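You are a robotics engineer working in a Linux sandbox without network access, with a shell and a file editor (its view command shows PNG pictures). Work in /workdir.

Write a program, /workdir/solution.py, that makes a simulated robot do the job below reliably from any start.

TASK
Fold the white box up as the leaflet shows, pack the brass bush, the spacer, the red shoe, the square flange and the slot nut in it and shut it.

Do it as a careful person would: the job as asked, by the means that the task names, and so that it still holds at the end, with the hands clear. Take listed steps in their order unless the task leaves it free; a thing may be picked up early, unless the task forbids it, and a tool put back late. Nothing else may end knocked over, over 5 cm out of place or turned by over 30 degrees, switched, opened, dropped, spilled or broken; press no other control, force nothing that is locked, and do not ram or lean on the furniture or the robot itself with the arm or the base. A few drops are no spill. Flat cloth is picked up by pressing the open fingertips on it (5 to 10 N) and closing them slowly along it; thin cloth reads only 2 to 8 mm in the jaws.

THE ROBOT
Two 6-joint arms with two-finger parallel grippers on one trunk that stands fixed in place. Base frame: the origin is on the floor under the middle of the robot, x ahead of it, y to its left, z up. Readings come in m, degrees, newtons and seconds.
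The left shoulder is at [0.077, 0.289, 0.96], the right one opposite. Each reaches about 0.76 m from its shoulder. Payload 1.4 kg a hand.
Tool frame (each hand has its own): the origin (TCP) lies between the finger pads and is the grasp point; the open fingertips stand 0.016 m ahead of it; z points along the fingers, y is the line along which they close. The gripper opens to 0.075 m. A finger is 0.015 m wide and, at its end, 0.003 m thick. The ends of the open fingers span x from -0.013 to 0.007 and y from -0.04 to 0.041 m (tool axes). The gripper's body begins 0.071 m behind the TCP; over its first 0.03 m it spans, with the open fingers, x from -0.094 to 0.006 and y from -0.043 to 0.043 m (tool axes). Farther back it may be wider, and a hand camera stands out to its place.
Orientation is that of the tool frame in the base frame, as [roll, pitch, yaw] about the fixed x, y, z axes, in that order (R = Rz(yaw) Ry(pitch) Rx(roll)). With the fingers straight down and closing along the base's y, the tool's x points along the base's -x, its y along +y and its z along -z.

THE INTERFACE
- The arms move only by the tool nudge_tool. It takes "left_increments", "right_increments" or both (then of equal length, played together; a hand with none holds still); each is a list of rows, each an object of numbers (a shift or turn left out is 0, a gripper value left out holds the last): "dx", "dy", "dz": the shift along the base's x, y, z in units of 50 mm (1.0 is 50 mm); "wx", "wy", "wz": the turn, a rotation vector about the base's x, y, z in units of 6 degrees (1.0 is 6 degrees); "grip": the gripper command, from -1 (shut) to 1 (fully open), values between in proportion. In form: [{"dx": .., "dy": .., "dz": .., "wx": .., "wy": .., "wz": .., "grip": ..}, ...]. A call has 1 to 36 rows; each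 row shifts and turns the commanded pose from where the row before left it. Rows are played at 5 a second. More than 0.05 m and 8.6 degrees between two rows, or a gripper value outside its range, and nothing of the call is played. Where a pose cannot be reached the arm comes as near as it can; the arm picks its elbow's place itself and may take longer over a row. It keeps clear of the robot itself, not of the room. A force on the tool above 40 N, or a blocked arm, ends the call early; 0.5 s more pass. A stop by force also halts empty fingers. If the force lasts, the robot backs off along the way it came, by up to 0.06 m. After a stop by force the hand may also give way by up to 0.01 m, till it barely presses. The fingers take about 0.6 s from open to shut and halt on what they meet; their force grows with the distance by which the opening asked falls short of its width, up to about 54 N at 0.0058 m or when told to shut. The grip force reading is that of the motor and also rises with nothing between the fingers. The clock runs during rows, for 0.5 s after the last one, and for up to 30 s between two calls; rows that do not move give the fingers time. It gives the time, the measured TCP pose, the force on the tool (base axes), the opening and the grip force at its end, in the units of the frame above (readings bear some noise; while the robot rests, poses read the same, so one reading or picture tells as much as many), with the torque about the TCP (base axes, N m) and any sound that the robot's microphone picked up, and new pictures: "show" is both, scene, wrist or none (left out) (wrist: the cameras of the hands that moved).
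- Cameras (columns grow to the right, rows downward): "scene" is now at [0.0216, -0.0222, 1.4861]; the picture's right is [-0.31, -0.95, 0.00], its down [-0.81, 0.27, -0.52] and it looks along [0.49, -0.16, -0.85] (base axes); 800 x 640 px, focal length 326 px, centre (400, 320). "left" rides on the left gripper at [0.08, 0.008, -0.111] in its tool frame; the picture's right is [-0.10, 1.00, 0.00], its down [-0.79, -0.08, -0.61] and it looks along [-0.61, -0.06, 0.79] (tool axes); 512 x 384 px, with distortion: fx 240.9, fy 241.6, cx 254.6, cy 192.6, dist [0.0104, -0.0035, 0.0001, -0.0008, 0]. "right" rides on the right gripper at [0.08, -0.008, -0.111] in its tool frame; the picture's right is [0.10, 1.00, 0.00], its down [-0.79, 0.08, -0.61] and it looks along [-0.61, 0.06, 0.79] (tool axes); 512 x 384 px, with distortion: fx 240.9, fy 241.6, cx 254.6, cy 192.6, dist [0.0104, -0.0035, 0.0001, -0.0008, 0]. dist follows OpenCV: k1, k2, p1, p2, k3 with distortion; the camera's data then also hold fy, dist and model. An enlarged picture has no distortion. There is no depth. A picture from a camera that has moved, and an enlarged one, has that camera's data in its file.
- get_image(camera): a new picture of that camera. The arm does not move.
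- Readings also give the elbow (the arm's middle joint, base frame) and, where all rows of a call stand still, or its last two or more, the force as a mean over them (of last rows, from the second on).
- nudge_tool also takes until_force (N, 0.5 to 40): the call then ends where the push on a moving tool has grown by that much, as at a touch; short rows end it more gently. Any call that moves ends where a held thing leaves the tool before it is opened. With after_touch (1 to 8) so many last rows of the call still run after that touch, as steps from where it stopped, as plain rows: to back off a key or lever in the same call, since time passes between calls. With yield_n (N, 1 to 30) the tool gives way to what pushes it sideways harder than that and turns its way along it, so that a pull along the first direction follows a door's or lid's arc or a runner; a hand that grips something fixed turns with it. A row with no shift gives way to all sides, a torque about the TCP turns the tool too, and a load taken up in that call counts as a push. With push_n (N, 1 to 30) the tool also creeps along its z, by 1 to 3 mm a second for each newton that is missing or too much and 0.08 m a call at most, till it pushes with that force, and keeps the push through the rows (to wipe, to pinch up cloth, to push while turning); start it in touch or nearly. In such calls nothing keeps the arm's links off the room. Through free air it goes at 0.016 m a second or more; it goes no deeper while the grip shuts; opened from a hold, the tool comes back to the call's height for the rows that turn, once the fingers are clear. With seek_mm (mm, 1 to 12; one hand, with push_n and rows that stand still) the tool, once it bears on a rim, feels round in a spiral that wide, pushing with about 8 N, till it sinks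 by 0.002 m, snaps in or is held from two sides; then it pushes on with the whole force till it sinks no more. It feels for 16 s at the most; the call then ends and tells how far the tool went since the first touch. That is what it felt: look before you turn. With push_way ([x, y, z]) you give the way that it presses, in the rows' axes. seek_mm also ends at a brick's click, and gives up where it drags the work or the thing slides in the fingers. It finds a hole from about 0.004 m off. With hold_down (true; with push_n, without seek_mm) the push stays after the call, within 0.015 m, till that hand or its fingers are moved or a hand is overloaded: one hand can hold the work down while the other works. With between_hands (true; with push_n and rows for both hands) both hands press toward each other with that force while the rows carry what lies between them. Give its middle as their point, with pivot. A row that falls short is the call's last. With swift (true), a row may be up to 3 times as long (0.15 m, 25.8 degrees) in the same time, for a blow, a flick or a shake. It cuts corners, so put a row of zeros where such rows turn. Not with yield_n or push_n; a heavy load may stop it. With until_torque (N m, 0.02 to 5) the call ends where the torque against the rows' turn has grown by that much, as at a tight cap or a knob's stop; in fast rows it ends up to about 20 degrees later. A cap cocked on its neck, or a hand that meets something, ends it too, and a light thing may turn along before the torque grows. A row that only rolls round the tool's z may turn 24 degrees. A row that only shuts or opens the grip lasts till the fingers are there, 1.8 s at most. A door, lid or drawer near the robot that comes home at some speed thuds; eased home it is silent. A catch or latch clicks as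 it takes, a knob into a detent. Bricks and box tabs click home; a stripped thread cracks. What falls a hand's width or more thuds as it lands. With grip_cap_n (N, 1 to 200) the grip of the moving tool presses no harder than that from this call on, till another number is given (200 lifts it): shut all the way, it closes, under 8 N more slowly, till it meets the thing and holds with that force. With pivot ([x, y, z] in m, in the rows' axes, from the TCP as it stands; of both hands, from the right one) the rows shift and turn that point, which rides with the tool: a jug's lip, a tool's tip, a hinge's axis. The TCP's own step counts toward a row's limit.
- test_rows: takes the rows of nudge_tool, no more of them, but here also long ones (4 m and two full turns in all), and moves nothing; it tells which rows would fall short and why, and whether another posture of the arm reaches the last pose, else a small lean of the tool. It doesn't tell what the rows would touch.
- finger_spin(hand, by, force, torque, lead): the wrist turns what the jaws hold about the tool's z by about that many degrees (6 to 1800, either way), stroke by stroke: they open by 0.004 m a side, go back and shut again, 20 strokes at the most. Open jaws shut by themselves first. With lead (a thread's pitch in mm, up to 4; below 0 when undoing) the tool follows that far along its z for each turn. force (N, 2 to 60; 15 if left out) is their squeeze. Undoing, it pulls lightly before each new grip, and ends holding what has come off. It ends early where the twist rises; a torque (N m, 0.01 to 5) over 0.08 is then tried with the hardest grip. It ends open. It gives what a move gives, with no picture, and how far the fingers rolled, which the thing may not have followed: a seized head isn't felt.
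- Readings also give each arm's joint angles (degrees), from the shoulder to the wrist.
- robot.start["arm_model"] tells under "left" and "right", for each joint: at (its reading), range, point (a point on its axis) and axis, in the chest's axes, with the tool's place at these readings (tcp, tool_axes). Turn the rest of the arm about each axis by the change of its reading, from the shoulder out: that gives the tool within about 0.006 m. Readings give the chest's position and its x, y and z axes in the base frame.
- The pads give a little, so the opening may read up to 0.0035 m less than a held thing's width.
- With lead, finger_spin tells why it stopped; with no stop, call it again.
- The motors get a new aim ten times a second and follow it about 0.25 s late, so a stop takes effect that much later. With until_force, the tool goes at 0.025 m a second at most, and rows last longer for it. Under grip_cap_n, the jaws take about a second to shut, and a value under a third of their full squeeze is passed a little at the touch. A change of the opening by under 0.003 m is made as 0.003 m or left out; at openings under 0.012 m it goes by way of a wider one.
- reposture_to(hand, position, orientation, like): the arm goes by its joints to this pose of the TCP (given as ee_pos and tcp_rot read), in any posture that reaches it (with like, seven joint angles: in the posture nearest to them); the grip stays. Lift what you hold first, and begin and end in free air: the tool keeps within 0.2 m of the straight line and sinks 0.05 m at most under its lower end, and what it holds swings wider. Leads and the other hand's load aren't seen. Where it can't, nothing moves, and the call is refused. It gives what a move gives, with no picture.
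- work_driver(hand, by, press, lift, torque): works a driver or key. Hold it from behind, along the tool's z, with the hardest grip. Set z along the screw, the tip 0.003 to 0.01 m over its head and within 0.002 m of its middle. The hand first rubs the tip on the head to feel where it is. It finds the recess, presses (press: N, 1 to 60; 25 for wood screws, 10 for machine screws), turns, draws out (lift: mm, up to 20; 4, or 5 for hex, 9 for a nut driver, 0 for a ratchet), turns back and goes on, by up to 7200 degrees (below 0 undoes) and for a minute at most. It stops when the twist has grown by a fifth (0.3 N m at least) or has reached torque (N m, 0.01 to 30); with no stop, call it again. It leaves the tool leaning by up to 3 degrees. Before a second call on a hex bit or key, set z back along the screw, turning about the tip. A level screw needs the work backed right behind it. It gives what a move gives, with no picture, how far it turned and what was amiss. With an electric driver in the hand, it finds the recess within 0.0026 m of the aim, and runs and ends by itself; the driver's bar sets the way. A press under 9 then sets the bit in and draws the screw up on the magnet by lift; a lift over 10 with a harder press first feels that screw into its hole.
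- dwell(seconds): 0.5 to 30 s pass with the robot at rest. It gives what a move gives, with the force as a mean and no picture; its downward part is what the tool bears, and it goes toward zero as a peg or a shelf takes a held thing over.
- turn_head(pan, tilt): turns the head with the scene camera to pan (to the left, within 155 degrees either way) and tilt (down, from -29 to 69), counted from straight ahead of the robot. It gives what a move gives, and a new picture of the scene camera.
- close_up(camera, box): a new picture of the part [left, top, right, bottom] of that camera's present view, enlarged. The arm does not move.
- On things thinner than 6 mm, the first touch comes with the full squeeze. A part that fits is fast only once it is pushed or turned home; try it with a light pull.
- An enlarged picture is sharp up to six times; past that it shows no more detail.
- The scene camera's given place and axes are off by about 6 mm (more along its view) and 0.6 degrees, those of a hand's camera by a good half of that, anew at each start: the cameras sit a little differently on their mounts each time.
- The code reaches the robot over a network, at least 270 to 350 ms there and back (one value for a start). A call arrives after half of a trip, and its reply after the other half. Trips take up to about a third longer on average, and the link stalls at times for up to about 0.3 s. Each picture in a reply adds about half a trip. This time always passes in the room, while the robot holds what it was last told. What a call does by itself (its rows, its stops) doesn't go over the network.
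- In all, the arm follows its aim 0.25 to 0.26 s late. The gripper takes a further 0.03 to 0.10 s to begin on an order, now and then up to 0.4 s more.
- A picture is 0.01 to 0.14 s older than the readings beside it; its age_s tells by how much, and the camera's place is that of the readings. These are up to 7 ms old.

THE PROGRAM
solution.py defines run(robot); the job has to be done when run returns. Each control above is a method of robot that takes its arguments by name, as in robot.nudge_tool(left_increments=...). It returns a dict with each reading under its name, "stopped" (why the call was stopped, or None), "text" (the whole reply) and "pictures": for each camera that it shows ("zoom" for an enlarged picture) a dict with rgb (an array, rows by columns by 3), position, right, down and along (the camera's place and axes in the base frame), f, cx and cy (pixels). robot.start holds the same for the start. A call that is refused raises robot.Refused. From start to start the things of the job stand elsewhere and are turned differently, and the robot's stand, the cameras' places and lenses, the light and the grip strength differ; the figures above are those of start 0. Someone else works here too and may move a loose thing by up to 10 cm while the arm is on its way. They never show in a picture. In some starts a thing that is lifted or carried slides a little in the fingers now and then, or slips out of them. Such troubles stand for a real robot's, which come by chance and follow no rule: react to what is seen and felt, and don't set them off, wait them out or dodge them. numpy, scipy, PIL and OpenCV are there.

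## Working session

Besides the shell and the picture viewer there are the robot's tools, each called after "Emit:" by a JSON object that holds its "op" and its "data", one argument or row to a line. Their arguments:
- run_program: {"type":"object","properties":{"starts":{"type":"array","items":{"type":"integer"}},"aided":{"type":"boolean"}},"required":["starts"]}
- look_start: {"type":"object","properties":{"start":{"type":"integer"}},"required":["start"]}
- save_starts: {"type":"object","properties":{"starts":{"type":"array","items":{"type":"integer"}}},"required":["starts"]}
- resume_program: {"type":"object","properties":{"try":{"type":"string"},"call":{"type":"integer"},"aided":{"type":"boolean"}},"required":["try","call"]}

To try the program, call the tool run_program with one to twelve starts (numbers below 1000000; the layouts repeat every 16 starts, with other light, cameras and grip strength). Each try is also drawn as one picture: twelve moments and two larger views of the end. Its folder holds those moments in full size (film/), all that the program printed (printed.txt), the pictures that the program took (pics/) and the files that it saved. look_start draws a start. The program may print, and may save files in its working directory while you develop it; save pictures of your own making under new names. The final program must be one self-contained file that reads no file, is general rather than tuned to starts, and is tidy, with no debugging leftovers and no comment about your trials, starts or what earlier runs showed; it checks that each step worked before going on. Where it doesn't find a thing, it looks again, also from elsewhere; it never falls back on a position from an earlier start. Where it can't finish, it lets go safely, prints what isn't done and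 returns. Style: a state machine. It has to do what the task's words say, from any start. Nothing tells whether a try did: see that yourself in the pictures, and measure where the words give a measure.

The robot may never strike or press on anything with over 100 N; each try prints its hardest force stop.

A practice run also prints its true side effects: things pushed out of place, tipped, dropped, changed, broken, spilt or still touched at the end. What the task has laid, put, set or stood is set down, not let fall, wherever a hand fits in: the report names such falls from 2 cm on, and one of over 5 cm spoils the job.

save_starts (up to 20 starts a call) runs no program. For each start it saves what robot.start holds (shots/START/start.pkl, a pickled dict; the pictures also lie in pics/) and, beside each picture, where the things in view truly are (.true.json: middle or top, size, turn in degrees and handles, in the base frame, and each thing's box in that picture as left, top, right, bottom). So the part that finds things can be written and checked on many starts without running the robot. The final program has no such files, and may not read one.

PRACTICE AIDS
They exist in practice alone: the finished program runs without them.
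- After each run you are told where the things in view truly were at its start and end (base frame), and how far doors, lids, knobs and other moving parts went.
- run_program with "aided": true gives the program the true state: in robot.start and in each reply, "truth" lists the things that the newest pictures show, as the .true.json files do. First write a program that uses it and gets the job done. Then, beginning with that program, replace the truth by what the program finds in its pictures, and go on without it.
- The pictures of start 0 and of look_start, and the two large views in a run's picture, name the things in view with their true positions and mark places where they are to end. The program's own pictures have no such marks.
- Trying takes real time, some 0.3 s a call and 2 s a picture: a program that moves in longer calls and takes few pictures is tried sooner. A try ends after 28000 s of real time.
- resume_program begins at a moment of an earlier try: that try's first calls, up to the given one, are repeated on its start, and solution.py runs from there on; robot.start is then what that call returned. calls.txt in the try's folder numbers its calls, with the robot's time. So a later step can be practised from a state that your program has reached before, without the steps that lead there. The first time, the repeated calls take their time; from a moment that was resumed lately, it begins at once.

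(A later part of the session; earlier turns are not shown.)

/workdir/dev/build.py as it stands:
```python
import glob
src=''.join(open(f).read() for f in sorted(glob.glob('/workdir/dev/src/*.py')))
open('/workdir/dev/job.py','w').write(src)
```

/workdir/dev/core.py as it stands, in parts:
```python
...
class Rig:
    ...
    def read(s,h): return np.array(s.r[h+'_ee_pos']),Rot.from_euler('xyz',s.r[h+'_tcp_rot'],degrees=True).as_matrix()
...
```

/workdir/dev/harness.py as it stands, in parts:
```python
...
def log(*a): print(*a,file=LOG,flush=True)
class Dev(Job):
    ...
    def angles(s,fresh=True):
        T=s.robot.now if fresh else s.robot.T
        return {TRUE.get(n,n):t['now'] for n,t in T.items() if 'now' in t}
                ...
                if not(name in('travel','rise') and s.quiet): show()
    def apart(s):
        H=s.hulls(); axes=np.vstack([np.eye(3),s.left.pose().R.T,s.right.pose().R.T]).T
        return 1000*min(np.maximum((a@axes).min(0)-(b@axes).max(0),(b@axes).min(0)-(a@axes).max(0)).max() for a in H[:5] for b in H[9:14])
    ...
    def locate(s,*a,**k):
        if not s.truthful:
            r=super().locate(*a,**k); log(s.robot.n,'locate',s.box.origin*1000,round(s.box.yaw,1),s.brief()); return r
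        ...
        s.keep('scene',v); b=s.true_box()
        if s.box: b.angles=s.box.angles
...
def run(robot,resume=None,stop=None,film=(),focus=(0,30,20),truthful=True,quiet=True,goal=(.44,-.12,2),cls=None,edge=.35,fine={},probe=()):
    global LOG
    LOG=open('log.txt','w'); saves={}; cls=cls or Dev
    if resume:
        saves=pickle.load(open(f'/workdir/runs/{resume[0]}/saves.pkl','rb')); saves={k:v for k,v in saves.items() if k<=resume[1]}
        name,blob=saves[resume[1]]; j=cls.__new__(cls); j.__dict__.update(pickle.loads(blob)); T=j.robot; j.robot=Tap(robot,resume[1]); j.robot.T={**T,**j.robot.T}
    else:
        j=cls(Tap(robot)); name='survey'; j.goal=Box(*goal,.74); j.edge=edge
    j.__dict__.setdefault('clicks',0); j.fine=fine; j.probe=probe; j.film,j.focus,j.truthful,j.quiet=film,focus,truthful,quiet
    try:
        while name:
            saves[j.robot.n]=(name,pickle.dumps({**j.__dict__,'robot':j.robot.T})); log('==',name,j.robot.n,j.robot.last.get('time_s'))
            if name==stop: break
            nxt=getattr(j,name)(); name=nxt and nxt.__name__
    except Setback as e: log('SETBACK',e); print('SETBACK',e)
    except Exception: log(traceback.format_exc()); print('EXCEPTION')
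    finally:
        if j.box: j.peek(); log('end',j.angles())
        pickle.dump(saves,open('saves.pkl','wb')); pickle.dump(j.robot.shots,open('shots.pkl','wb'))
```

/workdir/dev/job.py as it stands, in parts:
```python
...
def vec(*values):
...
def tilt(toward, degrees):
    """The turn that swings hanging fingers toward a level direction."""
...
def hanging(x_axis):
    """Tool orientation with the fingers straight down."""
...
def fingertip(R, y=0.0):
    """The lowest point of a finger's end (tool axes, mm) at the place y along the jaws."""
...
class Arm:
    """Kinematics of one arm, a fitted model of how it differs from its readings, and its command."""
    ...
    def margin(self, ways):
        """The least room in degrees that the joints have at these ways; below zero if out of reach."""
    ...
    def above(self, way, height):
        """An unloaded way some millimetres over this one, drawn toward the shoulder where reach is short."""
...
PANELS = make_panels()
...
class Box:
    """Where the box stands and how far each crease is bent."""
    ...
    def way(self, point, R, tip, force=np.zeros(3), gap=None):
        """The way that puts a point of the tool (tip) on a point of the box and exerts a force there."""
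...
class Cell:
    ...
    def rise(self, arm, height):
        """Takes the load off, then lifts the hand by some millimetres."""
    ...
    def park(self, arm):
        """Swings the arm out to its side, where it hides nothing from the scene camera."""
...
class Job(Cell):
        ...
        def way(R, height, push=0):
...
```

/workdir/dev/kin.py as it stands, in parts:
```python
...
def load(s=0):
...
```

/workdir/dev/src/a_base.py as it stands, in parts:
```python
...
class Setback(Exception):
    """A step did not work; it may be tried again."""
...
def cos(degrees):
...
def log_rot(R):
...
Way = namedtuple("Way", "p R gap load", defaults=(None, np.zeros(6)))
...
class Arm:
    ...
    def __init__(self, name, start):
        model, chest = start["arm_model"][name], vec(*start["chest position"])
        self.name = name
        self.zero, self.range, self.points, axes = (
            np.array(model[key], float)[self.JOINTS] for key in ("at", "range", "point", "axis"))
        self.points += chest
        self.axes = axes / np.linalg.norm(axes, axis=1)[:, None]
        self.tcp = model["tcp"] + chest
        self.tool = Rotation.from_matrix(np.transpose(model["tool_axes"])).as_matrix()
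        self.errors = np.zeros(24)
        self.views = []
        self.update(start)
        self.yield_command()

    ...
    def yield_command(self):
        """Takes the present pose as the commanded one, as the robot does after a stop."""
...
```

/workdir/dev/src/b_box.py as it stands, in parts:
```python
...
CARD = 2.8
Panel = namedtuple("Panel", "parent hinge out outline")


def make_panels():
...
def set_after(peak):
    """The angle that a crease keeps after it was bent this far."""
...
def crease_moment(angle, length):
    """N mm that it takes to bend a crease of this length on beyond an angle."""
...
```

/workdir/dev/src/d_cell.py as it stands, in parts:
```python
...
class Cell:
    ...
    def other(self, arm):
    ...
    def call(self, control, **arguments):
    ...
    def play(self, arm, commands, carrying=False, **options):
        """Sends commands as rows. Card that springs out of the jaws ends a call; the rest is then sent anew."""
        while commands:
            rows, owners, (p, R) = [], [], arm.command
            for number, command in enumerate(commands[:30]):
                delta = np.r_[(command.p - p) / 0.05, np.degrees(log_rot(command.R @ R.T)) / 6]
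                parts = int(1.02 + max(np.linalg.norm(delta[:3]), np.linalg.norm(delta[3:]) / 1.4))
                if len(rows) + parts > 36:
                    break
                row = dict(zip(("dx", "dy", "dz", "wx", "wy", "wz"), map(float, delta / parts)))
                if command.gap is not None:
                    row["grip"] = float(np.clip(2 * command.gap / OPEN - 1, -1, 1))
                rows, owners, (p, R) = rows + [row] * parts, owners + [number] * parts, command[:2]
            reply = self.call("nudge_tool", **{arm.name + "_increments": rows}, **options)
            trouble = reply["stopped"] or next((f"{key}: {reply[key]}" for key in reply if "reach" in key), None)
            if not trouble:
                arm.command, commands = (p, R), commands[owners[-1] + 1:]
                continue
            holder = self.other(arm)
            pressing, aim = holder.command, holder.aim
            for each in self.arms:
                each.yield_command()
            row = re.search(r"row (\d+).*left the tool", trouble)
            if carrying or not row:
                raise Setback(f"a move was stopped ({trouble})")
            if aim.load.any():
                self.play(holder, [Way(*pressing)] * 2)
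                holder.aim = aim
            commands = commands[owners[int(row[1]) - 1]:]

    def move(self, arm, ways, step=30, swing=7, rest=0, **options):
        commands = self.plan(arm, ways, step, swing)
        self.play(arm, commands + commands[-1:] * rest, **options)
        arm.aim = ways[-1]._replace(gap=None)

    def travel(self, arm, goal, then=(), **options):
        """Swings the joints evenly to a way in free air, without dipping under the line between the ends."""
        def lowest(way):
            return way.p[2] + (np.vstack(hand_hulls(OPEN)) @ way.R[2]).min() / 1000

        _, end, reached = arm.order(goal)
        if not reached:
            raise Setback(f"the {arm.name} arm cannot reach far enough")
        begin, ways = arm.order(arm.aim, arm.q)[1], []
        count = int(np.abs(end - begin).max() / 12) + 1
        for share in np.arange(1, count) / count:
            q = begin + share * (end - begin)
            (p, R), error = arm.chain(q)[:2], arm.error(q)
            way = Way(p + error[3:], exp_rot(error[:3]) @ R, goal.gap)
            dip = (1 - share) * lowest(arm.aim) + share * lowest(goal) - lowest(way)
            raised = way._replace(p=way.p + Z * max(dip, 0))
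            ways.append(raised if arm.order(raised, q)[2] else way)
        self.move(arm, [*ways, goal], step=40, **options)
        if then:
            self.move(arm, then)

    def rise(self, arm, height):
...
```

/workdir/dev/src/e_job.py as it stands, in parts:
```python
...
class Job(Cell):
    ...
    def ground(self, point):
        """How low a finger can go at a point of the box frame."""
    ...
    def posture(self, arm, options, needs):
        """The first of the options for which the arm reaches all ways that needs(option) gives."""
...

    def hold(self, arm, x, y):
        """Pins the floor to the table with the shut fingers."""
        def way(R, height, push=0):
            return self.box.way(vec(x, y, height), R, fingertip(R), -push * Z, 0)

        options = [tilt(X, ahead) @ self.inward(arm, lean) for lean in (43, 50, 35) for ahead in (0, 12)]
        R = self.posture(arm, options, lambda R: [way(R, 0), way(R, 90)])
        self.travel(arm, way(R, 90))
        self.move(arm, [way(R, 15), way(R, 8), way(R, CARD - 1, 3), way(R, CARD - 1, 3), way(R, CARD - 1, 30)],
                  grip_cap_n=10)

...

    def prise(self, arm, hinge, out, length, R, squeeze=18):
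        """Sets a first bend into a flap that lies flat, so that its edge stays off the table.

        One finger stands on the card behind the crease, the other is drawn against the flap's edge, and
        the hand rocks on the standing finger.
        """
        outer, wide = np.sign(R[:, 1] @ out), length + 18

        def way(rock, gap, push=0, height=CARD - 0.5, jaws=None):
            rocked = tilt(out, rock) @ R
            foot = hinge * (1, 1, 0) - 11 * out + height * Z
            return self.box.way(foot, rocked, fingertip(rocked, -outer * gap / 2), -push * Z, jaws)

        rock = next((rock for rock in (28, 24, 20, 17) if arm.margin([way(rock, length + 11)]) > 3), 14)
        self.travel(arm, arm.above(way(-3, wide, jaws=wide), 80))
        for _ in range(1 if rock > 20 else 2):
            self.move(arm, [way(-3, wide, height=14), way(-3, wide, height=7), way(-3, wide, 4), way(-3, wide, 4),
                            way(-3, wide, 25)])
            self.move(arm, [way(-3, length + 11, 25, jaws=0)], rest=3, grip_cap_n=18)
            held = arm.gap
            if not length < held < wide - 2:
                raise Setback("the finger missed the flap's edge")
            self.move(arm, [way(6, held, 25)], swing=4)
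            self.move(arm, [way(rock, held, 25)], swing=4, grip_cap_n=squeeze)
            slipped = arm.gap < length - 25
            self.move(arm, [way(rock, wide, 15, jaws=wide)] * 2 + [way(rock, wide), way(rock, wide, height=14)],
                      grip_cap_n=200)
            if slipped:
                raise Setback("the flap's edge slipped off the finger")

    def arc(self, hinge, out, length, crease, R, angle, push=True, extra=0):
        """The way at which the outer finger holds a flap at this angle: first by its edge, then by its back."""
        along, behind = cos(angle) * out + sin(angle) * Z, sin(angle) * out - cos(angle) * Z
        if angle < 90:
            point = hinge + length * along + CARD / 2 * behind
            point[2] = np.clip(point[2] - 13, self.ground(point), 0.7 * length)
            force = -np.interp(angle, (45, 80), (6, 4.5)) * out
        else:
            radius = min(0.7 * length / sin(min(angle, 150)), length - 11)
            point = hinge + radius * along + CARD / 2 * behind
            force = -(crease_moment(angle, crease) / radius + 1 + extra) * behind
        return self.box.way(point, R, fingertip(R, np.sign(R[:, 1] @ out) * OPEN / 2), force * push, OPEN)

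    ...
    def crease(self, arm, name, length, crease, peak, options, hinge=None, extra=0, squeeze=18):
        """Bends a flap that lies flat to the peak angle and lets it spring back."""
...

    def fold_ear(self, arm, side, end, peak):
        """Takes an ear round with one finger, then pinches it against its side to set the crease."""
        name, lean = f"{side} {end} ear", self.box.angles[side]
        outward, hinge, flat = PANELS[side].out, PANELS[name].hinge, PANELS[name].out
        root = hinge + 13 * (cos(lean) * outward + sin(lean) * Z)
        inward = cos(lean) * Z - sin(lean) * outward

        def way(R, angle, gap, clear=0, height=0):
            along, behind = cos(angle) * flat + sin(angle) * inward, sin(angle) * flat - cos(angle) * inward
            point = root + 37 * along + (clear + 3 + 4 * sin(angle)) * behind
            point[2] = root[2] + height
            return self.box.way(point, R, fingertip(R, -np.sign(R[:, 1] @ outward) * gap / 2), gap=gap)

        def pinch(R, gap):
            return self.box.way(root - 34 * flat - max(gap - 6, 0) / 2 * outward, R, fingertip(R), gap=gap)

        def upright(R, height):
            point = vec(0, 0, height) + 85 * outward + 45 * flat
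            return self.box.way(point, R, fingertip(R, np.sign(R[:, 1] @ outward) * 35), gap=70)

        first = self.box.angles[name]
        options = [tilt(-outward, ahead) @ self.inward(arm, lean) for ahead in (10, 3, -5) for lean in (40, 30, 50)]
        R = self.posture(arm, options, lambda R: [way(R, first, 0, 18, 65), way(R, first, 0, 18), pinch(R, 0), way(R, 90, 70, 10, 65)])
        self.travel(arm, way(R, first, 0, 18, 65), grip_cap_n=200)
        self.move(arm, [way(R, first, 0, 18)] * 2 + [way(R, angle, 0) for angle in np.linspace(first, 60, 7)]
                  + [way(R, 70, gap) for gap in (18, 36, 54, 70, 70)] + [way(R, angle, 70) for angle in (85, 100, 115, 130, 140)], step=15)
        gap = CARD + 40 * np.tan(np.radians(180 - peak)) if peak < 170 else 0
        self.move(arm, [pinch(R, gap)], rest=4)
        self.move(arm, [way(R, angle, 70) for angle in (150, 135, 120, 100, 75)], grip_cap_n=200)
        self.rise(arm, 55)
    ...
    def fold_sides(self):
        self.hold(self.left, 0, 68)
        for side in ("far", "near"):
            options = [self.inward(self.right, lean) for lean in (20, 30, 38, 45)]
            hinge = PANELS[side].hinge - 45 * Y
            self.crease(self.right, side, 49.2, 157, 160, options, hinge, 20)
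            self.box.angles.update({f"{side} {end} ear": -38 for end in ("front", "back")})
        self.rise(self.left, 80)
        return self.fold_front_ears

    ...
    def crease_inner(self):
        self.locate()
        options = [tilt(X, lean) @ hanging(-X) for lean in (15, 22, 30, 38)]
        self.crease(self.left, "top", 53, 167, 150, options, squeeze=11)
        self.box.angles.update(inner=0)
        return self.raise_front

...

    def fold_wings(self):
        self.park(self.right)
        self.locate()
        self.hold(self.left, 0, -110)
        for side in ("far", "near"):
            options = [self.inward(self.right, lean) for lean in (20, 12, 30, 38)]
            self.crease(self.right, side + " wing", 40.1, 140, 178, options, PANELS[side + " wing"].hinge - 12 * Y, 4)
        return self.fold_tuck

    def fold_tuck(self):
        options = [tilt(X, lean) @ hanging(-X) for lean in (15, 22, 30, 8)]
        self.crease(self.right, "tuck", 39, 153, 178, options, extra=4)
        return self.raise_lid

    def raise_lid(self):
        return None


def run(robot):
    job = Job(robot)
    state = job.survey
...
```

```bash
cd /workdir && python - <<'E'
p='dev/src/d_cell.py'; s=open(p).read()
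old=s[s.index("            reply = self.call(\"nudge_tool\""):s.index("    def move(")]
new='''            holder = self.other(arm)
            resting = holder.read
            reply = self.call("nudge_tool", **{arm.name + "_increments": rows}, **options)
            trouble = reply["stopped"] or next((f"{key}: {reply[key]}" for key in reply if "reach" in key), None)
            if not trouble:
                arm.command, commands = (p, R), commands[owners[-1] + 1:]
                continue
            pressing, holder.command = holder.command, resting
            arm.yield_command()
            arm.adrift = holder.adrift = True
            self.play(holder, [Way(*pressing)] * 2)
            row = re.search(r"row (\\d+).*left the tool", trouble)
            if carrying or not row:
                raise Setback(f"a move was stopped ({trouble})")
            commands = commands[owners[int(row[1]) - 1]:]

    def anchor(self, arm):
        """A stop leaves the commanded pose known only roughly; this sets it anew, in free air."""
        p, R = arm.command
        self.call("reposture_to", hand=arm.name, position=p.tolist(), like=np.insert(arm.q, 2, 0).tolist(),
                  orientation=Rotation.from_matrix(R).as_euler("xyz", degrees=True).tolist())
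        arm.adrift = False

'''
s=s.replace(old,new)
s=s.replace('''        self.move(arm, [*ways, goal], step=40, **options)
        if then:
            self.move(arm, then)
''','''        self.move(arm, [*ways, goal], step=40, **options)
        if arm.adrift:
            self.anchor(arm)
''').replace("def travel(self, arm, goal, then=(), **options)","def travel(self, arm, goal, **options)")
open(p,'w').write(s)
p='dev/src/a_base.py'; s=open(p).read()
s=s.replace("        self.views = []\n","        self.views = []\n        self.adrift = False\n")
open(p,'w').write(s)
p='dev/src/e_job.py'; s=open(p).read()
s=s.replace("root = hinge + 13 * (cos(lean)","root = hinge + 17 * (cos(lean)").replace("for ahead in (10, 3, -5) for lean in (40, 30, 50)]","for ahead in (6, 0, -6) for lean in (40, 30, 50)]")
open(p,'w').write(s)
p='dev/harness.py'; s=open(p).read()
s=s.replace("j.__dict__.setdefault('clicks',0);","j.__dict__.setdefault('clicks',0); [a.__dict__.setdefault('adrift',True) for a in j.arms];")
s=s.replace("    def apart(s):","""    def anchor(s,arm):
        lag=lambda:np.r_[1000*(arm.read[0]-arm.command[0]),np.degrees(log_rot(arm.read[1]@arm.command[1].T))]
        a=lag(); t=s.robot.last['time_s']; super().anchor(arm); log(s.robot.n,'anchor',arm.name,a,lag(),round(s.robot.last['time_s']-t,1))
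    def apart(s):""")
open(p,'w').write(s)
E
cat > solution.py <<'E'
import sys; sys.path.insert(0,'/workdir/dev')
import harness
def run(robot): harness.run(robot,resume=('055_start12',144),focus=(0,-150,30))
E
```

```text
(no output)
```

Emit:
{"op": "resume_program", "data": {
  "try": "055_start12",
  "call": 144,
  "aided": true
}}

```text
start 12: the program ran to its end; ended at 386 s after 24 calls; force stops 1, the hardest at 44 N; side effects: sample box back is still touched; picture: runs/057_start12/film.png
truly, at the start (base frame, m): white box middle [0.477, -0.137, 0.741], turned 165.0 degrees; brass bush middle [0.665, 0.299, 0.75], turned 50.0 degrees; white box inside top [0.476, -0.139, 0.743], turned 165.0 degrees; spacer middle [0.622, 0.19, 0.748], turned -124.0 degrees; red shoe middle [0.548, 0.212, 0.749], turned 56.0 degrees; square flange middle [0.462, 0.211, 0.748], turned -67.0 degrees; slot nut middle [0.403, 0.3, 0.75], turned 87.0 degrees; white box right side middle [0.369, -0.108, 0.741], turned to -0.0 degrees (shut 90.0, open 0.0); white box right front ear middle [0.397, -0.004, 0.741], turned to -0.0 degrees (shut 90.0, open 0.0); white box right back ear middle [0.342, -0.21, 0.741], turned to 0.0 degrees (shut 90.0, open 0.0); white box front wall middle [0.504, -0.034, 0.741], turned to -0.0 degrees (shut 90.0, open 0.0); white box back wall middle [0.449, -0.24, 0.741], turned to -0.0 degrees (shut 90.0, open 0.0); white box wall top middle [0.512, -0.007, 0.741], turned to -0.0 degrees (shut 90.0, open 0.0); white box inner wall middle [0.519, 0.019, 0.741], turned to -0.0 degrees (shut 90.0, open 0.0); white box right lid wing middle [0.325, -0.314, 0.741], turned to 0.0 degrees (shut 90.0, open 0.0); black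 collet nut middle [0.439, 0.459, 0.752], turned 0.0 degrees
truly, at the end (base frame, m): white box middle [0.423, -0.114, 0.741], turned 174.0 degrees; brass bush middle [0.665, 0.299, 0.75], turned 50.0 degrees; white box inside top [0.423, -0.115, 0.743], turned 174.0 degrees; spacer middle [0.622, 0.19, 0.748], turned -124.0 degrees; red shoe middle [0.548, 0.212, 0.749], turned 56.0 degrees; slot nut middle [0.403, 0.3, 0.75], turned 87.0 degrees; white box back wall middle [0.412, -0.219, 0.741], turned to 0.0 degrees (shut 90.0, open 0.0); white box right back ear middle [0.355, -0.187, 0.766], turned to 85.7 degrees (shut 90.0, open 0.0); white box left back ear middle [0.474, -0.2, 0.766], turned to 85.0 degrees (shut 90.0, open 0.0); white box lid middle [0.4, -0.32, 0.742], turned to 0.0 degrees (shut 90.0, open 0.0); white box right side middle [0.337, -0.104, 0.766], turned to 89.0 degrees (shut 90.0, open 0.0); white box left side middle [0.51, -0.123, 0.766], turned to 89.0 degrees (shut 90.0, open 0.0); white box right lid wing middle [0.3, -0.312, 0.741], turned to -0.0 degrees (shut 90.0, open 0.0); white box left lid wing middle [0.5, -0.334, 0.742], turned to 0.0 degrees (shut 90.0, open 0.0); white box inner wall middle [0.432, -0.039, 0.767], turned to 94.0 degrees (shut 90.0, open 0.0); white box wall top middle [0.432, -0.035, 0.791], turned to 85.1 degrees (shut 90.0, open 0.0)
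truly, parts that move: white box right side turns from 90 (shut) to 0 (open) degrees: -0 at the start, -0 to 89 on the way, 89 at the end; white box right front ear turns from 90 (shut) to 0 (open) degrees: -0 at the start, -0 to 89.6 on the way, 89.6 at the end; white box right back ear turns from 90 (shut) to 0 (open) degrees: 0 at the start, -35.2 to 159.6 on the way, 85.7 at the end; white box front wall turns from 90 (shut) to 0 (open) degrees: -0 at the start, -0 to 89.5 on the way, 89.4 at the end; white box back wall turns from 90 (shut) to 0 (open) degrees: -0 at the start, -0 to 0.3 on the way, 0 at the end; white box wall top turns from 90 (shut) to 0 (open) degrees: -0 at the start, -0 to 85.1 on the way, 85.1 at the end; white box inner wall turns from 90 (shut) to 0 (open) degrees: -0 at the start, -0 to 95.6 on the way, 94 at the end; white box right lid wing turns from 90 (shut) to 0 (open) degrees: 0 at the start, 0 to 0 on the way, -0 at the end
SETBACK a move was stopped (stopped in row 12 (left hand): the force on the tool passed its limit at 44 N (the readings are from after the stop); the commanded pose is now the measured one)
```

```bash
cd /workdir && cat runs/057_start12/log.txt
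```

```text
== fold_back_ears 144 330.5
146 anchor right [-6.  -3.5 -6.1 -1.9  0.9 -0.3] [ 0.5 -0.4  0.7 -0.2  0.2  0. ] 1.0
147 fold_ear:774 r [127 -55  11] [ 58 -55  18] g69.6 F [0 0 1]  fB=140  
148 fold_ear:777 r [ 89 -46  14] [ 68 -46  17] g20.8 F [ 0 -1  3]  fB=159  
149 fold_ear:778 r [122 -94  12] [ 53 -94  19] g69.6 F [0 0 0]  fB=86  
151 fold_ear:782 r [110 -43  36] [ 41 -43  44] g69.6 F [ 0 -1  1]    
154 fold_ear:774 r [-129  -55   11] [-59 -55  18] g70.4 F [ 1  2 -2]  nB=142  
155 fold_ear:777 r [-89 -46  18] [-69 -46  21] g20.8 F [ 2  5 -8]  nB=160  
156 fold_ear:778 r [-122  -95   10] [-52 -95  17] g69.6 F [-1 -3  7]  nB=86  
158 fold_ear:782 r [-111  -46   37] [-42 -45  44] g69.6 F [ 2  4 -8]  nB=86  
160 fold_back_ears:896 l [-1 67  2] [-1 97  2] g30.4 F [ 0 -1  0]  inner=94  
== fold_wings 161 368.7
163 locate [ 422. -112.  740.] -6.2  
165 anchor left [ 0.2  2.3 -2.7  0.3  0.2  0.4] [-0.2  1.5 -2.2  0.3  0.1  0.4] 1.1
167 play:519 r [-145 -427  261] [-102 -373  261] g69.6 F [0 0 1] box[ 1 -2  1] 0   STOP:row 12 (left hand): the force on the tool passed its limit  
167 hold:637 l [  -2 -112   -1] g0.0 F [0 0 0] box[ 1 -2  1] 0   
SETBACK a move was stopped (stopped in row 12 (left hand): the force on the tool passed its limit at 44 N (the readings are from after the stop); the commanded pose is now the measured one)
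end {'back': 0.0, 'near back ear': 85.7, 'far back ear': 85.0, 'lid': 0.0, 'near': 89.0, 'far': 89.0, 'near wing': -0.0, 'far wing': 0.0, 'inner': 94.0, 'top': 85.1, 'front': 89.4, 'near front ear': 89.6, 'far front ear': 89.6}
```

```bash
cd /workdir && sed -i 's/way(R, CARD - 1, 3), way(R, CARD - 1, 30)\]/way(R, CARD - 1, 3), way(R, CARD - 1, 22)]/' dev/src/e_job.py
cat > solution.py <<'E'
import sys; sys.path.insert(0,'/workdir/dev')
import harness
def run(robot): harness.run(robot,resume=('057_start12',161),focus=(0,-200,30),film=('crease',))
E
```

```text
(no output)
```

Emit:
{"op": "resume_program", "data": {
  "try": "057_start12",
  "call": 161,
  "aided": true
}}

```text
start 12: the program ran to its end; ended at 429 s after 25 calls; force stops 0; side effects: sample box back is still touched; picture: runs/058_start12/film.png
truly, at the start (base frame, m): white box middle [0.477, -0.137, 0.741], turned 165.0 degrees; brass bush middle [0.665, 0.299, 0.75], turned 50.0 degrees; white box inside top [0.476, -0.139, 0.743], turned 165.0 degrees; spacer middle [0.622, 0.19, 0.748], turned -124.0 degrees; red shoe middle [0.548, 0.212, 0.749], turned 56.0 degrees; square flange middle [0.462, 0.211, 0.748], turned -67.0 degrees; slot nut middle [0.403, 0.3, 0.75], turned 87.0 degrees; white box right side middle [0.369, -0.108, 0.741], turned to -0.0 degrees (shut 90.0, open 0.0); white box right front ear middle [0.397, -0.004, 0.741], turned to -0.0 degrees (shut 90.0, open 0.0); white box right back ear middle [0.342, -0.21, 0.741], turned to 0.0 degrees (shut 90.0, open 0.0); white box front wall middle [0.504, -0.034, 0.741], turned to -0.0 degrees (shut 90.0, open 0.0); white box back wall middle [0.449, -0.24, 0.741], turned to -0.0 degrees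 (shut 90.0, open 0.0); white box wall top middle [0.512, -0.007, 0.741], turned to -0.0 degrees (shut 90.0, open 0.0); white box inner wall middle [0.519, 0.019, 0.741], turned to -0.0 degrees (shut 90.0, open 0.0); white box right lid wing middle [0.325, -0.314, 0.741], turned to 0.0 degrees (shut 90.0, open 0.0); black collet nut middle [0.439, 0.459, 0.752], turned 0.0 degrees
truly, at the end (base frame, m): white box middle [0.428, -0.119, 0.741], turned 170.0 degrees; brass bush middle [0.665, 0.299, 0.75], turned 50.0 degrees; white box inside top [0.428, -0.121, 0.743], turned 170.0 degrees; spacer middle [0.622, 0.19, 0.748], turned -124.0 degrees; red shoe middle [0.548, 0.212, 0.749], turned 56.0 degrees; slot nut middle [0.403, 0.3, 0.75], turned 87.0 degrees; white box back wall middle [0.41, -0.224, 0.741], turned to 0.1 degrees (shut 90.0, open 0.0); white box right lid wing middle [0.292, -0.308, 0.743], turned to 5.6 degrees (shut 90.0, open 0.0); white box right back ear middle [0.356, -0.188, 0.766], turned to 85.7 degrees (shut 90.0, open 0.0); white box left back ear middle [0.473, -0.209, 0.766], turned to 85.0 degrees (shut 90.0, open 0.0); white box lid middle [0.392, -0.323, 0.741], turned to 0.0 degrees (shut 90.0, open 0.0); white box lid flap middle [0.375, -0.418, 0.742], turned to 0.2 degrees (shut 90.0, open 0.0); white box right side middle [0.343, -0.104, 0.766], turned to 88.9 degrees (shut 90.0, open 0.0); white box left side middle [0.514, -0.134, 0.766], turned to 89.0 degrees (shut 90.0, open 0.0); white box left lid wing middle [0.471, -0.34, 0.76], turned to 93.6 degrees (shut 90.0, open 0.0); white box inner wall middle [0.441, -0.045, 0.767], turned to 93.9 degrees (shut 90.0, open 0.0)
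truly, parts that move: white box right side turns from 90 (shut) to 0 (open) degrees: -0 at the start, -0 to 89 on the way, 88.9 at the end; white box right front ear turns from 90 (shut) to 0 (open) degrees: -0 at the start, -0 to 89.6 on the way, 89.6 at the end; white box right back ear turns from 90 (shut) to 0 (open) degrees: 0 at the start, -35.2 to 159.6 on the way, 85.7 at the end; white box front wall turns from 90 (shut) to 0 (open) degrees: -0 at the start, -0 to 89.5 on the way, 89.4 at the end; white box back wall turns from 90 (shut) to 0 (open) degrees: -0 at the start, -0 to 0.3 on the way, 0.1 at the end; white box wall top turns from 90 (shut) to 0 (open) degrees: -0 at the start, -0 to 85.2 on the way, 85.2 at the end; white box inner wall turns from 90 (shut) to 0 (open) degrees: -0 at the start, -0 to 95.6 on the way, 93.9 at the end; white box right lid wing turns from 90 (shut) to 0 (open) degrees: 0 at the start, 0 to 11.8 on the way, 5.6 at the end
SETBACK the flap's edge slipped off the finger
```

```bash
cd /workdir && cat runs/058_start12/log.txt; python dev/sheet.py 058_start12 4 400 zoom
```

```text
== fold_wings 161 368.7
163 locate [ 422. -112.  740.] -6.2  
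165 anchor left [ 0.4  2.6 -2.5  0.5  0.3  0.4] [-0.4  1.1 -1.1  0.3  0.2  0.2] 1.1
166 hold:637 l [  -7 -100  -15] g0.0 F [  0   0 -19]    
168 prise:697 r [ 131 -228   -5] [  72 -228   -2] g58.4 F [  3   0 -19]    
169 prise:699 r [ 125 -229   -5] [  74 -229   -2] g51.2 F [  2   0 -19]    
170 prise:703 r [  72 -230   -2] [ 122 -230    3] g50.4 F [  1   0 -16]  fW=12  
171 prise:704 r [  71 -228   -6] [ 109 -229   13] g42.4 F [-13  -1   1]  fW=36  
172 prise:706 r [  71 -227   13] [ 123 -226   40] g58.4 F [-2  0  4]  fW=14  
173 sweep:728 r [ 129 -226    2] [  55 -227   12] g75.2 F [ 0  0 -1]    
174 sweep:729 r [  57 -232    9] [ -18 -232   19] g75.2 F [-4  1 -6] box[ 7 -5  1] -4 fW=150  
175 crease:744 r [  54 -232    2] [ -20 -232   12] g75.2 F [-2  1 -9] box[ 7 -6  1] -4 fW=172  
177 crease:745 r [  90 -227   32] [  15 -228   42] g75.2 F [ 0  0 -2] box[ 7 -6  1] -4 fW=94  
181 prise:697 r [ -82 -228   -2] [-140 -228   -2] g58.0 F [ -2   0 -17] box[ 7 -6  2] -4   APART 16
182 prise:699 r [-135 -228   -3] [ -83 -228   -2] g52.0 F [ -2   0 -15] box[ 7 -6  2] -4   APART 16
183 prise:703 r [ -84 -228    0] [-129 -228    7] g45.2 F [ -1   0 -15] box[ 7 -6  2] -4 nW=12  APART 18
184 prise:704 r [ -87 -228    1] [-100 -228    7] g14.8 F [ 6 -1 -4] box[ 7 -6  2] -4 nW=6  APART 17
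185 prise:706 r [ -72 -229   13] [-123 -228   41] g58.4 F [1 0 2] box[ 7 -6  1] -4   APART 17
SETBACK the flap's edge slipped off the finger
end {'back': 0.1, 'near wing': 5.6, 'near back ear': 85.7, 'far back ear': 85.0, 'lid': 0.0, 'tuck': 0.2, 'near': 88.9, 'far': 89.0, 'far wing': 93.6, 'inner': 93.9, 'top': 85.2, 'front': 89.4, 'near front ear': 89.6}
```

```bash
cd /workdir && cat dev/fake.py; cat > tmp/m.py <<'E'
import sys,pickle; sys.path.insert(0,'/workdir/dev')
from harness import *
st=pickle.load(open('shots/12/start.pkl','rb'))
L,Rr=Arm('left',st),Arm('right',st)
print(L.range.T)
def inward(arm,lean):
    own=Y if arm is L else -Y
    return tilt(-own,lean)@hanging(own)
for pose in [(0.421,-0.113,-6.5),(0.41,-0.04,2),(0.41,-0.17,2),(0.36,-0.04,2),(0.36,-0.17,2)]:
    b=Box(*pose,.74); print(pose)
    for y in(-110,-150,-170):
        print(' hold',y,[[int(L.margin([b.way(vec(0,y,h),R,fingertip(R)) for h in(0,90)])) for lean in(35,43,50,58) for R in [tilt(X,a)@inward(L,lean)]] for a in(-12,0,12)])
    for side in('far','near'):
        P=PANELS[side+' wing']; m=P.hinge-20*Y+20*P.out
        print(' ',side,[int(Rr.margin([b.way(m+h*Z,tilt(P.out,rock)@R,fingertip(R)) for rock,h in((-10,20),(15,10),(-3,80))])) for lean in(0,12,20,30,38,45,52) for R in[inward(Rr,lean)]])
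E
python tmp/m.py
```

```text
"""Kinematic stand-in for the robot: checks reach offline."""
import sys; sys.path.insert(0,'/workdir/dev')
import harness; from harness import *
class Fake:
    class Refused(Exception): pass
    def __init__(s,n=12):
        s.start=pickle.load(open(f'/workdir/shots/{n}/start.pkl','rb')); s.r={k:v for k,v in s.start.items() if k!='pictures'}
        s.arm={h:Arm(h,s.start) for h in('left','right')}; s.cmd={h:a.read for h,a in s.arm.items()}; s.rows=0
    def nudge_tool(s,**k):
        for h,a in s.arm.items():
            for row in k.get(h+'_increments',[]):
                d=np.array([row.get(x,0) for x in('dx','dy','dz','wx','wy','wz')]); p,R=s.cmd[h]; s.rows+=1
                assert np.linalg.norm(d[:3])<=1 and np.linalg.norm(d[3:])*6<=8.6
                s.cmd[h]=p,R=p+d[:3]*.05,exp_rot(np.radians(d[3:]*6))@R
                a.q,ok=a.solve(p,R,a.q)
                if not ok: log('   command out of reach',h,a.q)
                if 'grip' in row and not(row['grip']==-1 and k.get('grip_cap_n')==18): s.r[h+'_finger_gap']=(row['grip']+1)/2*.075
                elif 'grip' in row: s.r[h+'_finger_gap']-=.007
            p,R=s.cmd[h]; s.r.update({h+'_ee_pos':p,h+'_tcp_rot':Rotation.from_matrix(R).as_euler('xyz',degrees=True),h+'_joint angles':np.insert(a.q,2,0)})
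        s.r['time_s']=s.rows/5
        return dict(s.r)
class Dry(Dev):
    def locate(s,*a,**k): s.box=s.goal.changed(**(s.box.angles if s.box else {}))
    def face(s,p): pass
    def peek(s): pass
    def check_hand(s,arm): log('view',arm.name)
    def posture(s,arm,options,needs):
        o=super().posture(arm,options,needs); log('   posture',sys._getframe(1).f_code.co_name,arm.name,[i for i,x in enumerate(options) if x is o],round(arm.margin(needs(o)))); return o
if __name__=='__main__':
    os.chdir('/workdir/tmp')
    for g in eval(sys.argv[1]):
        harness.run(Fake(),goal=g,cls=Dry); print(g); os.system("grep -E 'posture|SETBACK|reach|Error|line' log.txt | awk '{printf \"%s;\", $0}' | sed 's/   posture//g'; echo; grep -c view log.txt; grep == log.txt | tail -1")
[[-148.  -88.    2.  -88.    2. -118.]
 [ 173.  118.  175.   88.  178.  118.]]
(0.421, -0.113, -6.5)
 hold -110 [[-1, -1, -1, 27], [-1, 6, 29, 44], [17, 36, 47, 54]]
 hold -150 [[-1, -1, -1, -6], [-1, -1, -6, 29], [-1, 13, 31, 44]]
 hold -170 [[-1, -1, -1, -1], [-1, -1, -1, 17], [-1, -1, 20, 36]]
  far [20, 19, 18, 14, 11, 6, 0]
  near [22, 21, 20, 10, 0, -1, -1]
(0.41, -0.04, 2)
 hold -110 [[5, 34, 47, 43], [36, 51, 56, 50], [52, 63, 64, 58]]
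 hold -150 [[-1, 11, 34, 45], [11, 36, 49, 53], [36, 51, 59, 59]]
 hold -170 [[-1, -1, 24, 43], [-1, 26, 41, 53], [25, 43, 54, 56]]
  far [13, 13, 13, 10, 7, 3, -1]
  near [28, 26, 26, 17, 8, 0, -1]
(0.41, -0.17, 2)
 hold -110 [[-1, -1, -1, 0], [-1, -1, -1, 26], [-1, -1, 23, 39]]
 hold -150 [[-1, -1, -1, -1], [-1, -1, -1, -1], [-1, -1, -1, 12]]
 hold -170 [[-1, -1, -1, -1], [-1, -1, -1, -1], [-1, -1, -1, -1]]
  far [14, 7, -1, -1, -1, -1, -1]
  near [9, 1, -1, -1, -1, -1, -1]
(0.36, -0.04, 2)
 hold -110 [[38, 53, 50, 46], [53, 63, 59, 54], [65, 69, 66, 52]]
 hold -150 [[16, 40, 52, 48], [37, 53, 61, 56], [51, 63, 64, 57]]
 hold -170 [[-1, 30, 46, 49], [26, 45, 57, 57], [43, 57, 61, 60]]
  far [26, 26, 26, 22, 16, 10, 3]
  near [17, 15, 15, 15, 4, -1, -1]
(0.36, -0.17, 2)
 hold -110 [[-1, -1, 6, 35], [-1, -1, 28, 45], [-1, 24, 41, 51]]
 hold -150 [[-1, -1, -1, 0], [-1, -1, -1, 23], [-1, -1, 14, 35]]
 hold -170 [[-1, -1, -1, -1], [-1, -1, -1, -5], [-1, -1, -1, 22]]
  far [17, 11, 6, -1, -1, -1, -1]
  near [5, -1, -1, -1, -1, -1, -1]
```

```bash
cd /workdir && python - <<'E'
p='dev/src/e_job.py'; s=open(p).read()
s=s.replace("def hold(self, arm, x, y):","def hold(self, arm, x, y, leans=(43, 50, 35)):").replace("for lean in (43, 50, 35) for ahead in (0, 12)]","for lean in leans for ahead in (0, 12)]")
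s=s.replace("force = -np.interp(angle, (45, 80), (6, 4.5)) * out","force = -np.interp(angle, (45, 80), (4.5, 4)) * out")
old=s[s.index("    def fold_wings(self):"):s.index("def run(robot):")]
new='''    def fold_wings(self):
        self.park(self.right)
        self.locate()
        self.hold(self.left, 0, -122, (58, 50))
        for side in ("far", "near"):
            options = [self.inward(self.right, lean) for lean in (20, 12, 5)]
            self.crease(self.right, side + " wing", 40.1, 140, 178, options, PANELS[side + " wing"].hinge - 5 * Y, 6)
            self.locate()
        return self.fold_tuck

    def fold_tuck(self):
        options = [tilt(X, lean) @ hanging(-X) for lean in (15, 22, 30, 8)]
        self.crease(self.right, "tuck", 39, 153, 178, options, extra=8)
        return self.raise_lid

    def raise_lid(self):
        return None


'''
s=s.replace(old,new)
open(p,'w').write(s)
E
cat > solution.py <<'E'
import sys; sys.path.insert(0,'/workdir/dev')
import harness
def run(robot): harness.run(robot,resume=('057_start12',161),focus=(0,-200,30),film=('crease',))
E
```

```text
(no output)
```

Emit:
{"op": "resume_program", "data": {
  "try": "057_start12",
  "call": 161,
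  "aided": true
}}

```text
start 12: the program ran to its end; ended at 473 s after 47 calls; force stops 0; side effects: sample box is still touched; sample box back is still touched; picture: runs/059_start12/film.png
truly, at the start (base frame, m): white box middle [0.477, -0.137, 0.741], turned 165.0 degrees; brass bush middle [0.665, 0.299, 0.75], turned 50.0 degrees; white box inside top [0.476, -0.139, 0.743], turned 165.0 degrees; spacer middle [0.622, 0.19, 0.748], turned -124.0 degrees; red shoe middle [0.548, 0.212, 0.749], turned 56.0 degrees; square flange middle [0.462, 0.211, 0.748], turned -67.0 degrees; slot nut middle [0.403, 0.3, 0.75], turned 87.0 degrees; white box right side middle [0.369, -0.108, 0.741], turned to -0.0 degrees (shut 90.0, open 0.0); white box right front ear middle [0.397, -0.004, 0.741], turned to -0.0 degrees (shut 90.0, open 0.0); white box right back ear middle [0.342, -0.21, 0.741], turned to 0.0 degrees (shut 90.0, open 0.0); white box front wall middle [0.504, -0.034, 0.741], turned to -0.0 degrees (shut 90.0, open 0.0); white box back wall middle [0.449, -0.24, 0.741], turned to -0.0 degrees (shut 90.0, open 0.0); white box wall top middle [0.512, -0.007, 0.741], turned to -0.0 degrees (shut 90.0, open 0.0); white box inner wall middle [0.519, 0.019, 0.741], turned to -0.0 degrees (shut 90.0, open 0.0); white box right lid wing middle [0.325, -0.314, 0.741], turned to 0.0 degrees (shut 90.0, open 0.0); black collet nut middle [0.439, 0.459, 0.752], turned 0.0 degrees
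truly, at the end (base frame, m): white box middle [0.43, -0.113, 0.741], turned 177.0 degrees; brass bush middle [0.665, 0.299, 0.75], turned 50.0 degrees; white box inside top [0.43, -0.114, 0.743], turned 177.0 degrees; spacer middle [0.622, 0.19, 0.748], turned -124.0 degrees; red shoe middle [0.548, 0.212, 0.749], turned 56.0 degrees; slot nut middle [0.403, 0.3, 0.75], turned 87.0 degrees; white box back wall middle [0.425, -0.219, 0.741], turned to -0.0 degrees (shut 90.0, open 0.0); white box left back ear middle [0.486, -0.196, 0.766], turned to 84.5 degrees (shut 90.0, open 0.0); white box right back ear middle [0.367, -0.19, 0.766], turned to 85.6 degrees (shut 90.0, open 0.0); white box lid flap middle [0.417, -0.393, 0.762], turned to 97.5 degrees (shut 90.0, open 0.0); white box lid middle [0.42, -0.32, 0.742], turned to 0.1 degrees (shut 90.0, open 0.0); white box left side middle [0.517, -0.117, 0.766], turned to 88.9 degrees (shut 90.0, open 0.0); white box right side middle [0.343, -0.109, 0.766], turned to 88.9 degrees (shut 90.0, open 0.0); white box left lid wing middle [0.519, -0.327, 0.751], turned to 29.1 degrees (shut 90.0, open 0.0); white box right lid wing middle [0.32, -0.318, 0.746], turned to 12.2 degrees (shut 90.0, open 0.0); white box inner wall middle [0.433, -0.038, 0.767], turned to 93.9 degrees (shut 90.0, open 0.0)
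truly, parts that move: white box right side turns from 90 (shut) to 0 (open) degrees: -0 at the start, -0 to 89 on the way, 88.9 at the end; white box right front ear turns from 90 (shut) to 0 (open) degrees: -0 at the start, -0 to 89.6 on the way, 89.6 at the end; white box right back ear turns from 90 (shut) to 0 (open) degrees: 0 at the start, 0 to 85.7 on the way, 85.6 at the end; white box front wall turns from 90 (shut) to 0 (open) degrees: -0 at the start, -0 to 89.4 on the way, 89.4 at the end; white box back wall turns from 90 (shut) to 0 (open) degrees: -0 at the start, -0.1 to -0 on the way, -0 at the end; white box wall top turns from 90 (shut) to 0 (open) degrees: -0 at the start, -0 to 85.3 on the way, 85.3 at the end; white box inner wall turns from 90 (shut) to 0 (open) degrees: -0 at the start, -0 to 94 on the way, 93.9 at the end; white box right lid wing turns from 90 (shut) to 0 (open) degrees: 0 at the start, 0 to 32.3 on the way, 12.2 at the end
```

```bash
cd /workdir && cat runs/059_start12/log.txt; python dev/sheet.py 059_start12 4 400 zoom
```

```text
== fold_wings 161 368.7
163 locate [ 422. -112.  740.] -6.2  
165 anchor left [ 1.5  1.1 -0.9  0.3  0.   0.5] [ 1.6  0.9  0.2  0.2 -0.1  0.6] 1.1
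166 hold:637 l [   3 -112  -16] g0.0 F [ -1  -1 -18]    
168 prise:697 r [ 130 -221   -4] [  72 -222   -1] g58.0 F [  3   0 -20]    
169 prise:699 r [ 124 -222   -4] [  73 -222   -2] g51.2 F [  2   0 -19]    
170 prise:703 r [  71 -223   -2] [ 121 -222    3] g50.0 F [  1   0 -16]  fW=12  
171 prise:704 r [  69 -222   -6] [ 107 -222   12] g42.4 F [-10  -1  -3]  fW=36  
172 prise:706 r [  71 -221   12] [ 123 -220   40] g58.4 F [-3  0  5]  fW=13  
173 sweep:728 r [ 129 -220    2] [  56 -220   12] g74.4 F [ 0  0 -2]    
174 sweep:729 r [  17 -228   12] [  92 -227   13] g75.2 F [-12   1   8] box[-4  0  1] -4 fW=39  
175 crease:744 r [  22 -228    4] [  97 -227    6] g75.2 F [-12   1   6] box[-4  0  1] -4 fW=27  
177 crease:745 r [  92 -221   32] [  18 -222   42] g74.4 F [-1  1 -1] box[-4  0  1] -4 fB=85 fW=29  
180 locate [ 418. -112.  740.] -10.2  
182 prise:697 r [ -83 -222   -3] [-141 -222   -3] g58.4 F [ -3   0 -10]    
183 prise:699 r [-126 -222   -3] [ -82 -222   -2] g44.4 F [-3 -1 -8]    
184 prise:703 r [ -82 -222    0] [-121 -222    5] g39.2 F [ -1   0 -13]  nW=11  
185 prise:704 r [ -80 -222    0] [-112 -222   18] g37.2 F [ 6 -1 -9]  nW=32  APART 17
186 prise:706 r [ -72 -221   13] [-124 -221   40] g58.4 F [2 0 5]  nW=10  APART 18
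187 sweep:728 r [-129 -219   -2] [ -54 -218    8] g75.2 F [  3   1 -15]    
188 sweep:729 r [ -78 -230    6] [  -3 -229   11] g75.2 F [5 2 8] box[12  1  1] 7 nW=19  
189 crease:744 r [ -80 -230   -1] [  -5 -230    3] g75.2 F [4 2 6] box[12  1  1] 7 nW=9  APART 18
191 crease:745 r [ -90 -222   30] [ -15 -222   40] g75.2 F [-1  1  6] box[12  1  1] 7 nW=12  
194 locate [ 430. -113.  740.] -2.7  
== fold_tuck 194 442.0
196 prise:697 r [  -6 -331   -4] [  -6 -274   -2] g56.8 F [  0  -3 -18]    
197 prise:699 r [  -6 -324   -4] [  -6 -274   -2] g49.6 F [  0  -3 -17]    
198 prise:703 r [  -6 -273   -2] [  -5 -322    3] g49.2 F [ -1  -2 -15]  tuck=11  
199 prise:704 r [  -5 -281    0] [  -5 -315   18] g38.4 F [ -2   6 -10]  tuck=34  
200 prise:706 r [  -2 -276   12] [  -1 -326   40] g57.2 F [-1  4  6]  tuck=11  
201 sweep:728 r [  -1 -329    1] [   0 -255   11] g75.2 F [ 0  0 -1]    
202 sweep:729 r [  -2 -255    6] [  -3 -181   18] g75.2 F [-1  3 -2]  tuck=167  
203 crease:744 r [  -3 -254    2] [  -3 -180   13] g74.8 F [  0   3 -14]  tuck=172  
205 crease:745 r [   1 -291   30] [   2 -217   40] g75.2 F [-1  0  2]  tuck=98  
== raise_lid 207 472.2
end {'back': -0.0, 'far back ear': 84.5, 'near back ear': 85.6, 'tuck': 97.5, 'lid': 0.1, 'far': 88.9, 'near': 88.9, 'far wing': 29.1, 'near wing': 12.2, 'inner': 93.9, 'top': 85.3}
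```

```bash
cd /workdir && python - <<'E'
p='dev/src/e_job.py'; s=open(p).read()
old=s[s.index("    def prise(self"):s.index("    def fold_ear(")]
new='''    def prise(self, arm, flap, R, angle, squeeze):
        """Bends a flap that lies low a little farther and returns the angle that it keeps.

        One finger stands on the card behind the crease, the other is drawn against the flap's edge, and
        the hand rocks on the standing finger.
        """
        hinge, out, length, _ = flap
        span = OPEN - 9
        outer, behind = np.sign(R[:, 1] @ out), span - length * cos(angle)

        def way(rock, gap, push=0, height=CARD - 0.5, jaws=None):
            rocked = tilt(out, rock) @ R
            foot = hinge * (1, 1, 0) - behind * out + height * Z
            return self.box.way(foot, rocked, fingertip(rocked, -outer * gap / 2), -push * Z, jaws)

        rock = next((rock for rock in (28, 24, 20, 17) if arm.margin([way(rock, span)]) > 3), 14)
        self.move(arm, [way(-2, OPEN, height=30, jaws=OPEN), way(-2, OPEN, height=14), way(-2, OPEN, height=7),
                        way(-2, OPEN, 4), way(-2, OPEN, 4), way(-2, OPEN, 25)])
        self.move(arm, [way(-2, span, 25, jaws=0)], rest=3, grip_cap_n=18)
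        held = arm.gap
        if not span - 10 < held < OPEN - 2:
            raise Setback("the finger missed the flap's edge")
        self.move(arm, [way(6, held, 25)], swing=4)
        self.move(arm, [way(rock, held - 4, 25)], swing=4, grip_cap_n=squeeze)
        slipped = arm.gap < behind + 4
        self.move(arm, [way(rock, OPEN, 15, jaws=OPEN)] * 2 + [way(rock, OPEN), way(rock, OPEN, height=14)], grip_cap_n=200)
        if slipped:
            raise Setback("the flap's edge slipped off the finger")
        slope = rock - 2 + np.degrees(length * sin(angle) / span)
        return max(angle, set_after(slope + np.degrees(np.arcsin(behind * sin(slope) / length))))

    def arc(self, flap, R, angle, under=0, push=True, extra=0):
        """The way at which the outer finger holds a flap at this angle: first by its edge, then by its back."""
        hinge, out, length, crease = flap
        along, behind = cos(angle) * out + sin(angle) * Z, sin(angle) * out - cos(angle) * Z
        if angle < 90:
            point = hinge + length * along + CARD / 2 * behind
            point[2] = np.clip(point[2] - under, self.ground(point), length - 10)
            force = -np.interp(angle, (45, 80), (6, 4.5)) * out
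        else:
            radius = min((length - 11) / sin(min(angle, 150)), length - 11)
            point = hinge + radius * along + CARD / 2 * behind
            force = -(crease_moment(angle, crease) / radius + 1 + extra) * behind
        return self.box.way(point, R, fingertip(R, np.sign(R[:, 1] @ out) * OPEN / 2), force * push, OPEN)

    def crease(self, arm, name, flap, peak, options, extra=0, squeeze=18):
        """Bends a flap that lies flat to the peak angle and lets it spring back."""
        hinge, out, length, _ = flap

        def needs(R):
            middle = hinge + length / 2 * out
            return [self.box.way(middle + height * Z, tilt(out, rock) @ R, fingertip(R))
                    for rock, height in ((-10, 20), (15, 10))]

        R, angle = self.posture(arm, options, needs), 0
        self.travel(arm, arm.above(self.box.way(hinge + (length - 29) * out, R, fingertip(R), gap=OPEN), 85))
        for _ in range(3):
            if angle < 20:
                angle = self.prise(arm, flap, R, angle, squeeze)
        R = tilt(out, -8) @ R
        tip, start = fingertip(R, np.sign(R[:, 1] @ out) * OPEN / 2), hinge * (1, 1, 0) + (length + 6) * out
        self.move(arm, [self.box.way(start + height * Z, R, tip, gap=OPEN) for height in (30, 30, 8, 3, 3)])
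        under = length * sin(angle) - 5
        self.move(arm, [self.arc(flap, R, step, under) for step in np.r_[angle - 10, np.arange(angle - 10, peak, 12)]],
                  step=15, rest=1)
        self.move(arm, [self.arc(flap, R, peak, extra=extra)], rest=2)
        self.move(arm, [self.arc(flap._replace(length=length + 4), R, step, 13, False)
                        for step in np.linspace(peak - 10, set_after(peak) - 15, 5)])
        self.rise(arm, 55)
        self.box.angles[name] = set_after(peak)

'''
s=s.replace(old,new)
s=s.replace('''self.crease(self.right, side, 49.2, 157, 160, options, hinge, 20)''','''self.crease(self.right, side, Flap(hinge, PANELS[side].out, 49.2, 157), 160, options, 20)''')
s=s.replace('''self.crease(self.left, "top", 53, 167, 150, options, squeeze=11)''','''self.crease(self.left, "top", Flap(PANELS["top"].hinge, Y, 53, 167), 150, options, squeeze=11)''')
s=s.replace('''        self.hold(self.left, 0, -122, (58, 50))''','''        self.hold(self.left, 0, -150, (58, 50))''').replace("for lean in (20, 12, 5)]","for lean in (30, 24)]")
s=s.replace('''self.crease(self.right, side + " wing", 40.1, 140, 178, options, PANELS[side + " wing"].hinge - 5 * Y, 6)''','''wing = PANELS[side + " wing"]
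            self.crease(self.right, side + " wing", Flap(wing.hinge - 12 * Y, wing.out, 40.1, 140), 178, options, 8)''')
s=s.replace('''self.crease(self.right, "tuck", 39, 153, 178, options, extra=8)''','''self.crease(self.right, "tuck", Flap(PANELS["tuck"].hinge, -Y, 39, 153), 178, options, 8)''')
open(p,'w').write(s)
p='dev/src/b_box.py'; s=open(p).read()
s=s.replace('''Panel = namedtuple("Panel", "parent hinge out outline")
''','''Panel = namedtuple("Panel", "parent hinge out outline")
Flap = namedtuple("Flap", "hinge out length crease")
''')
open(p,'w').write(s)
E
```

```text
(no output)
```

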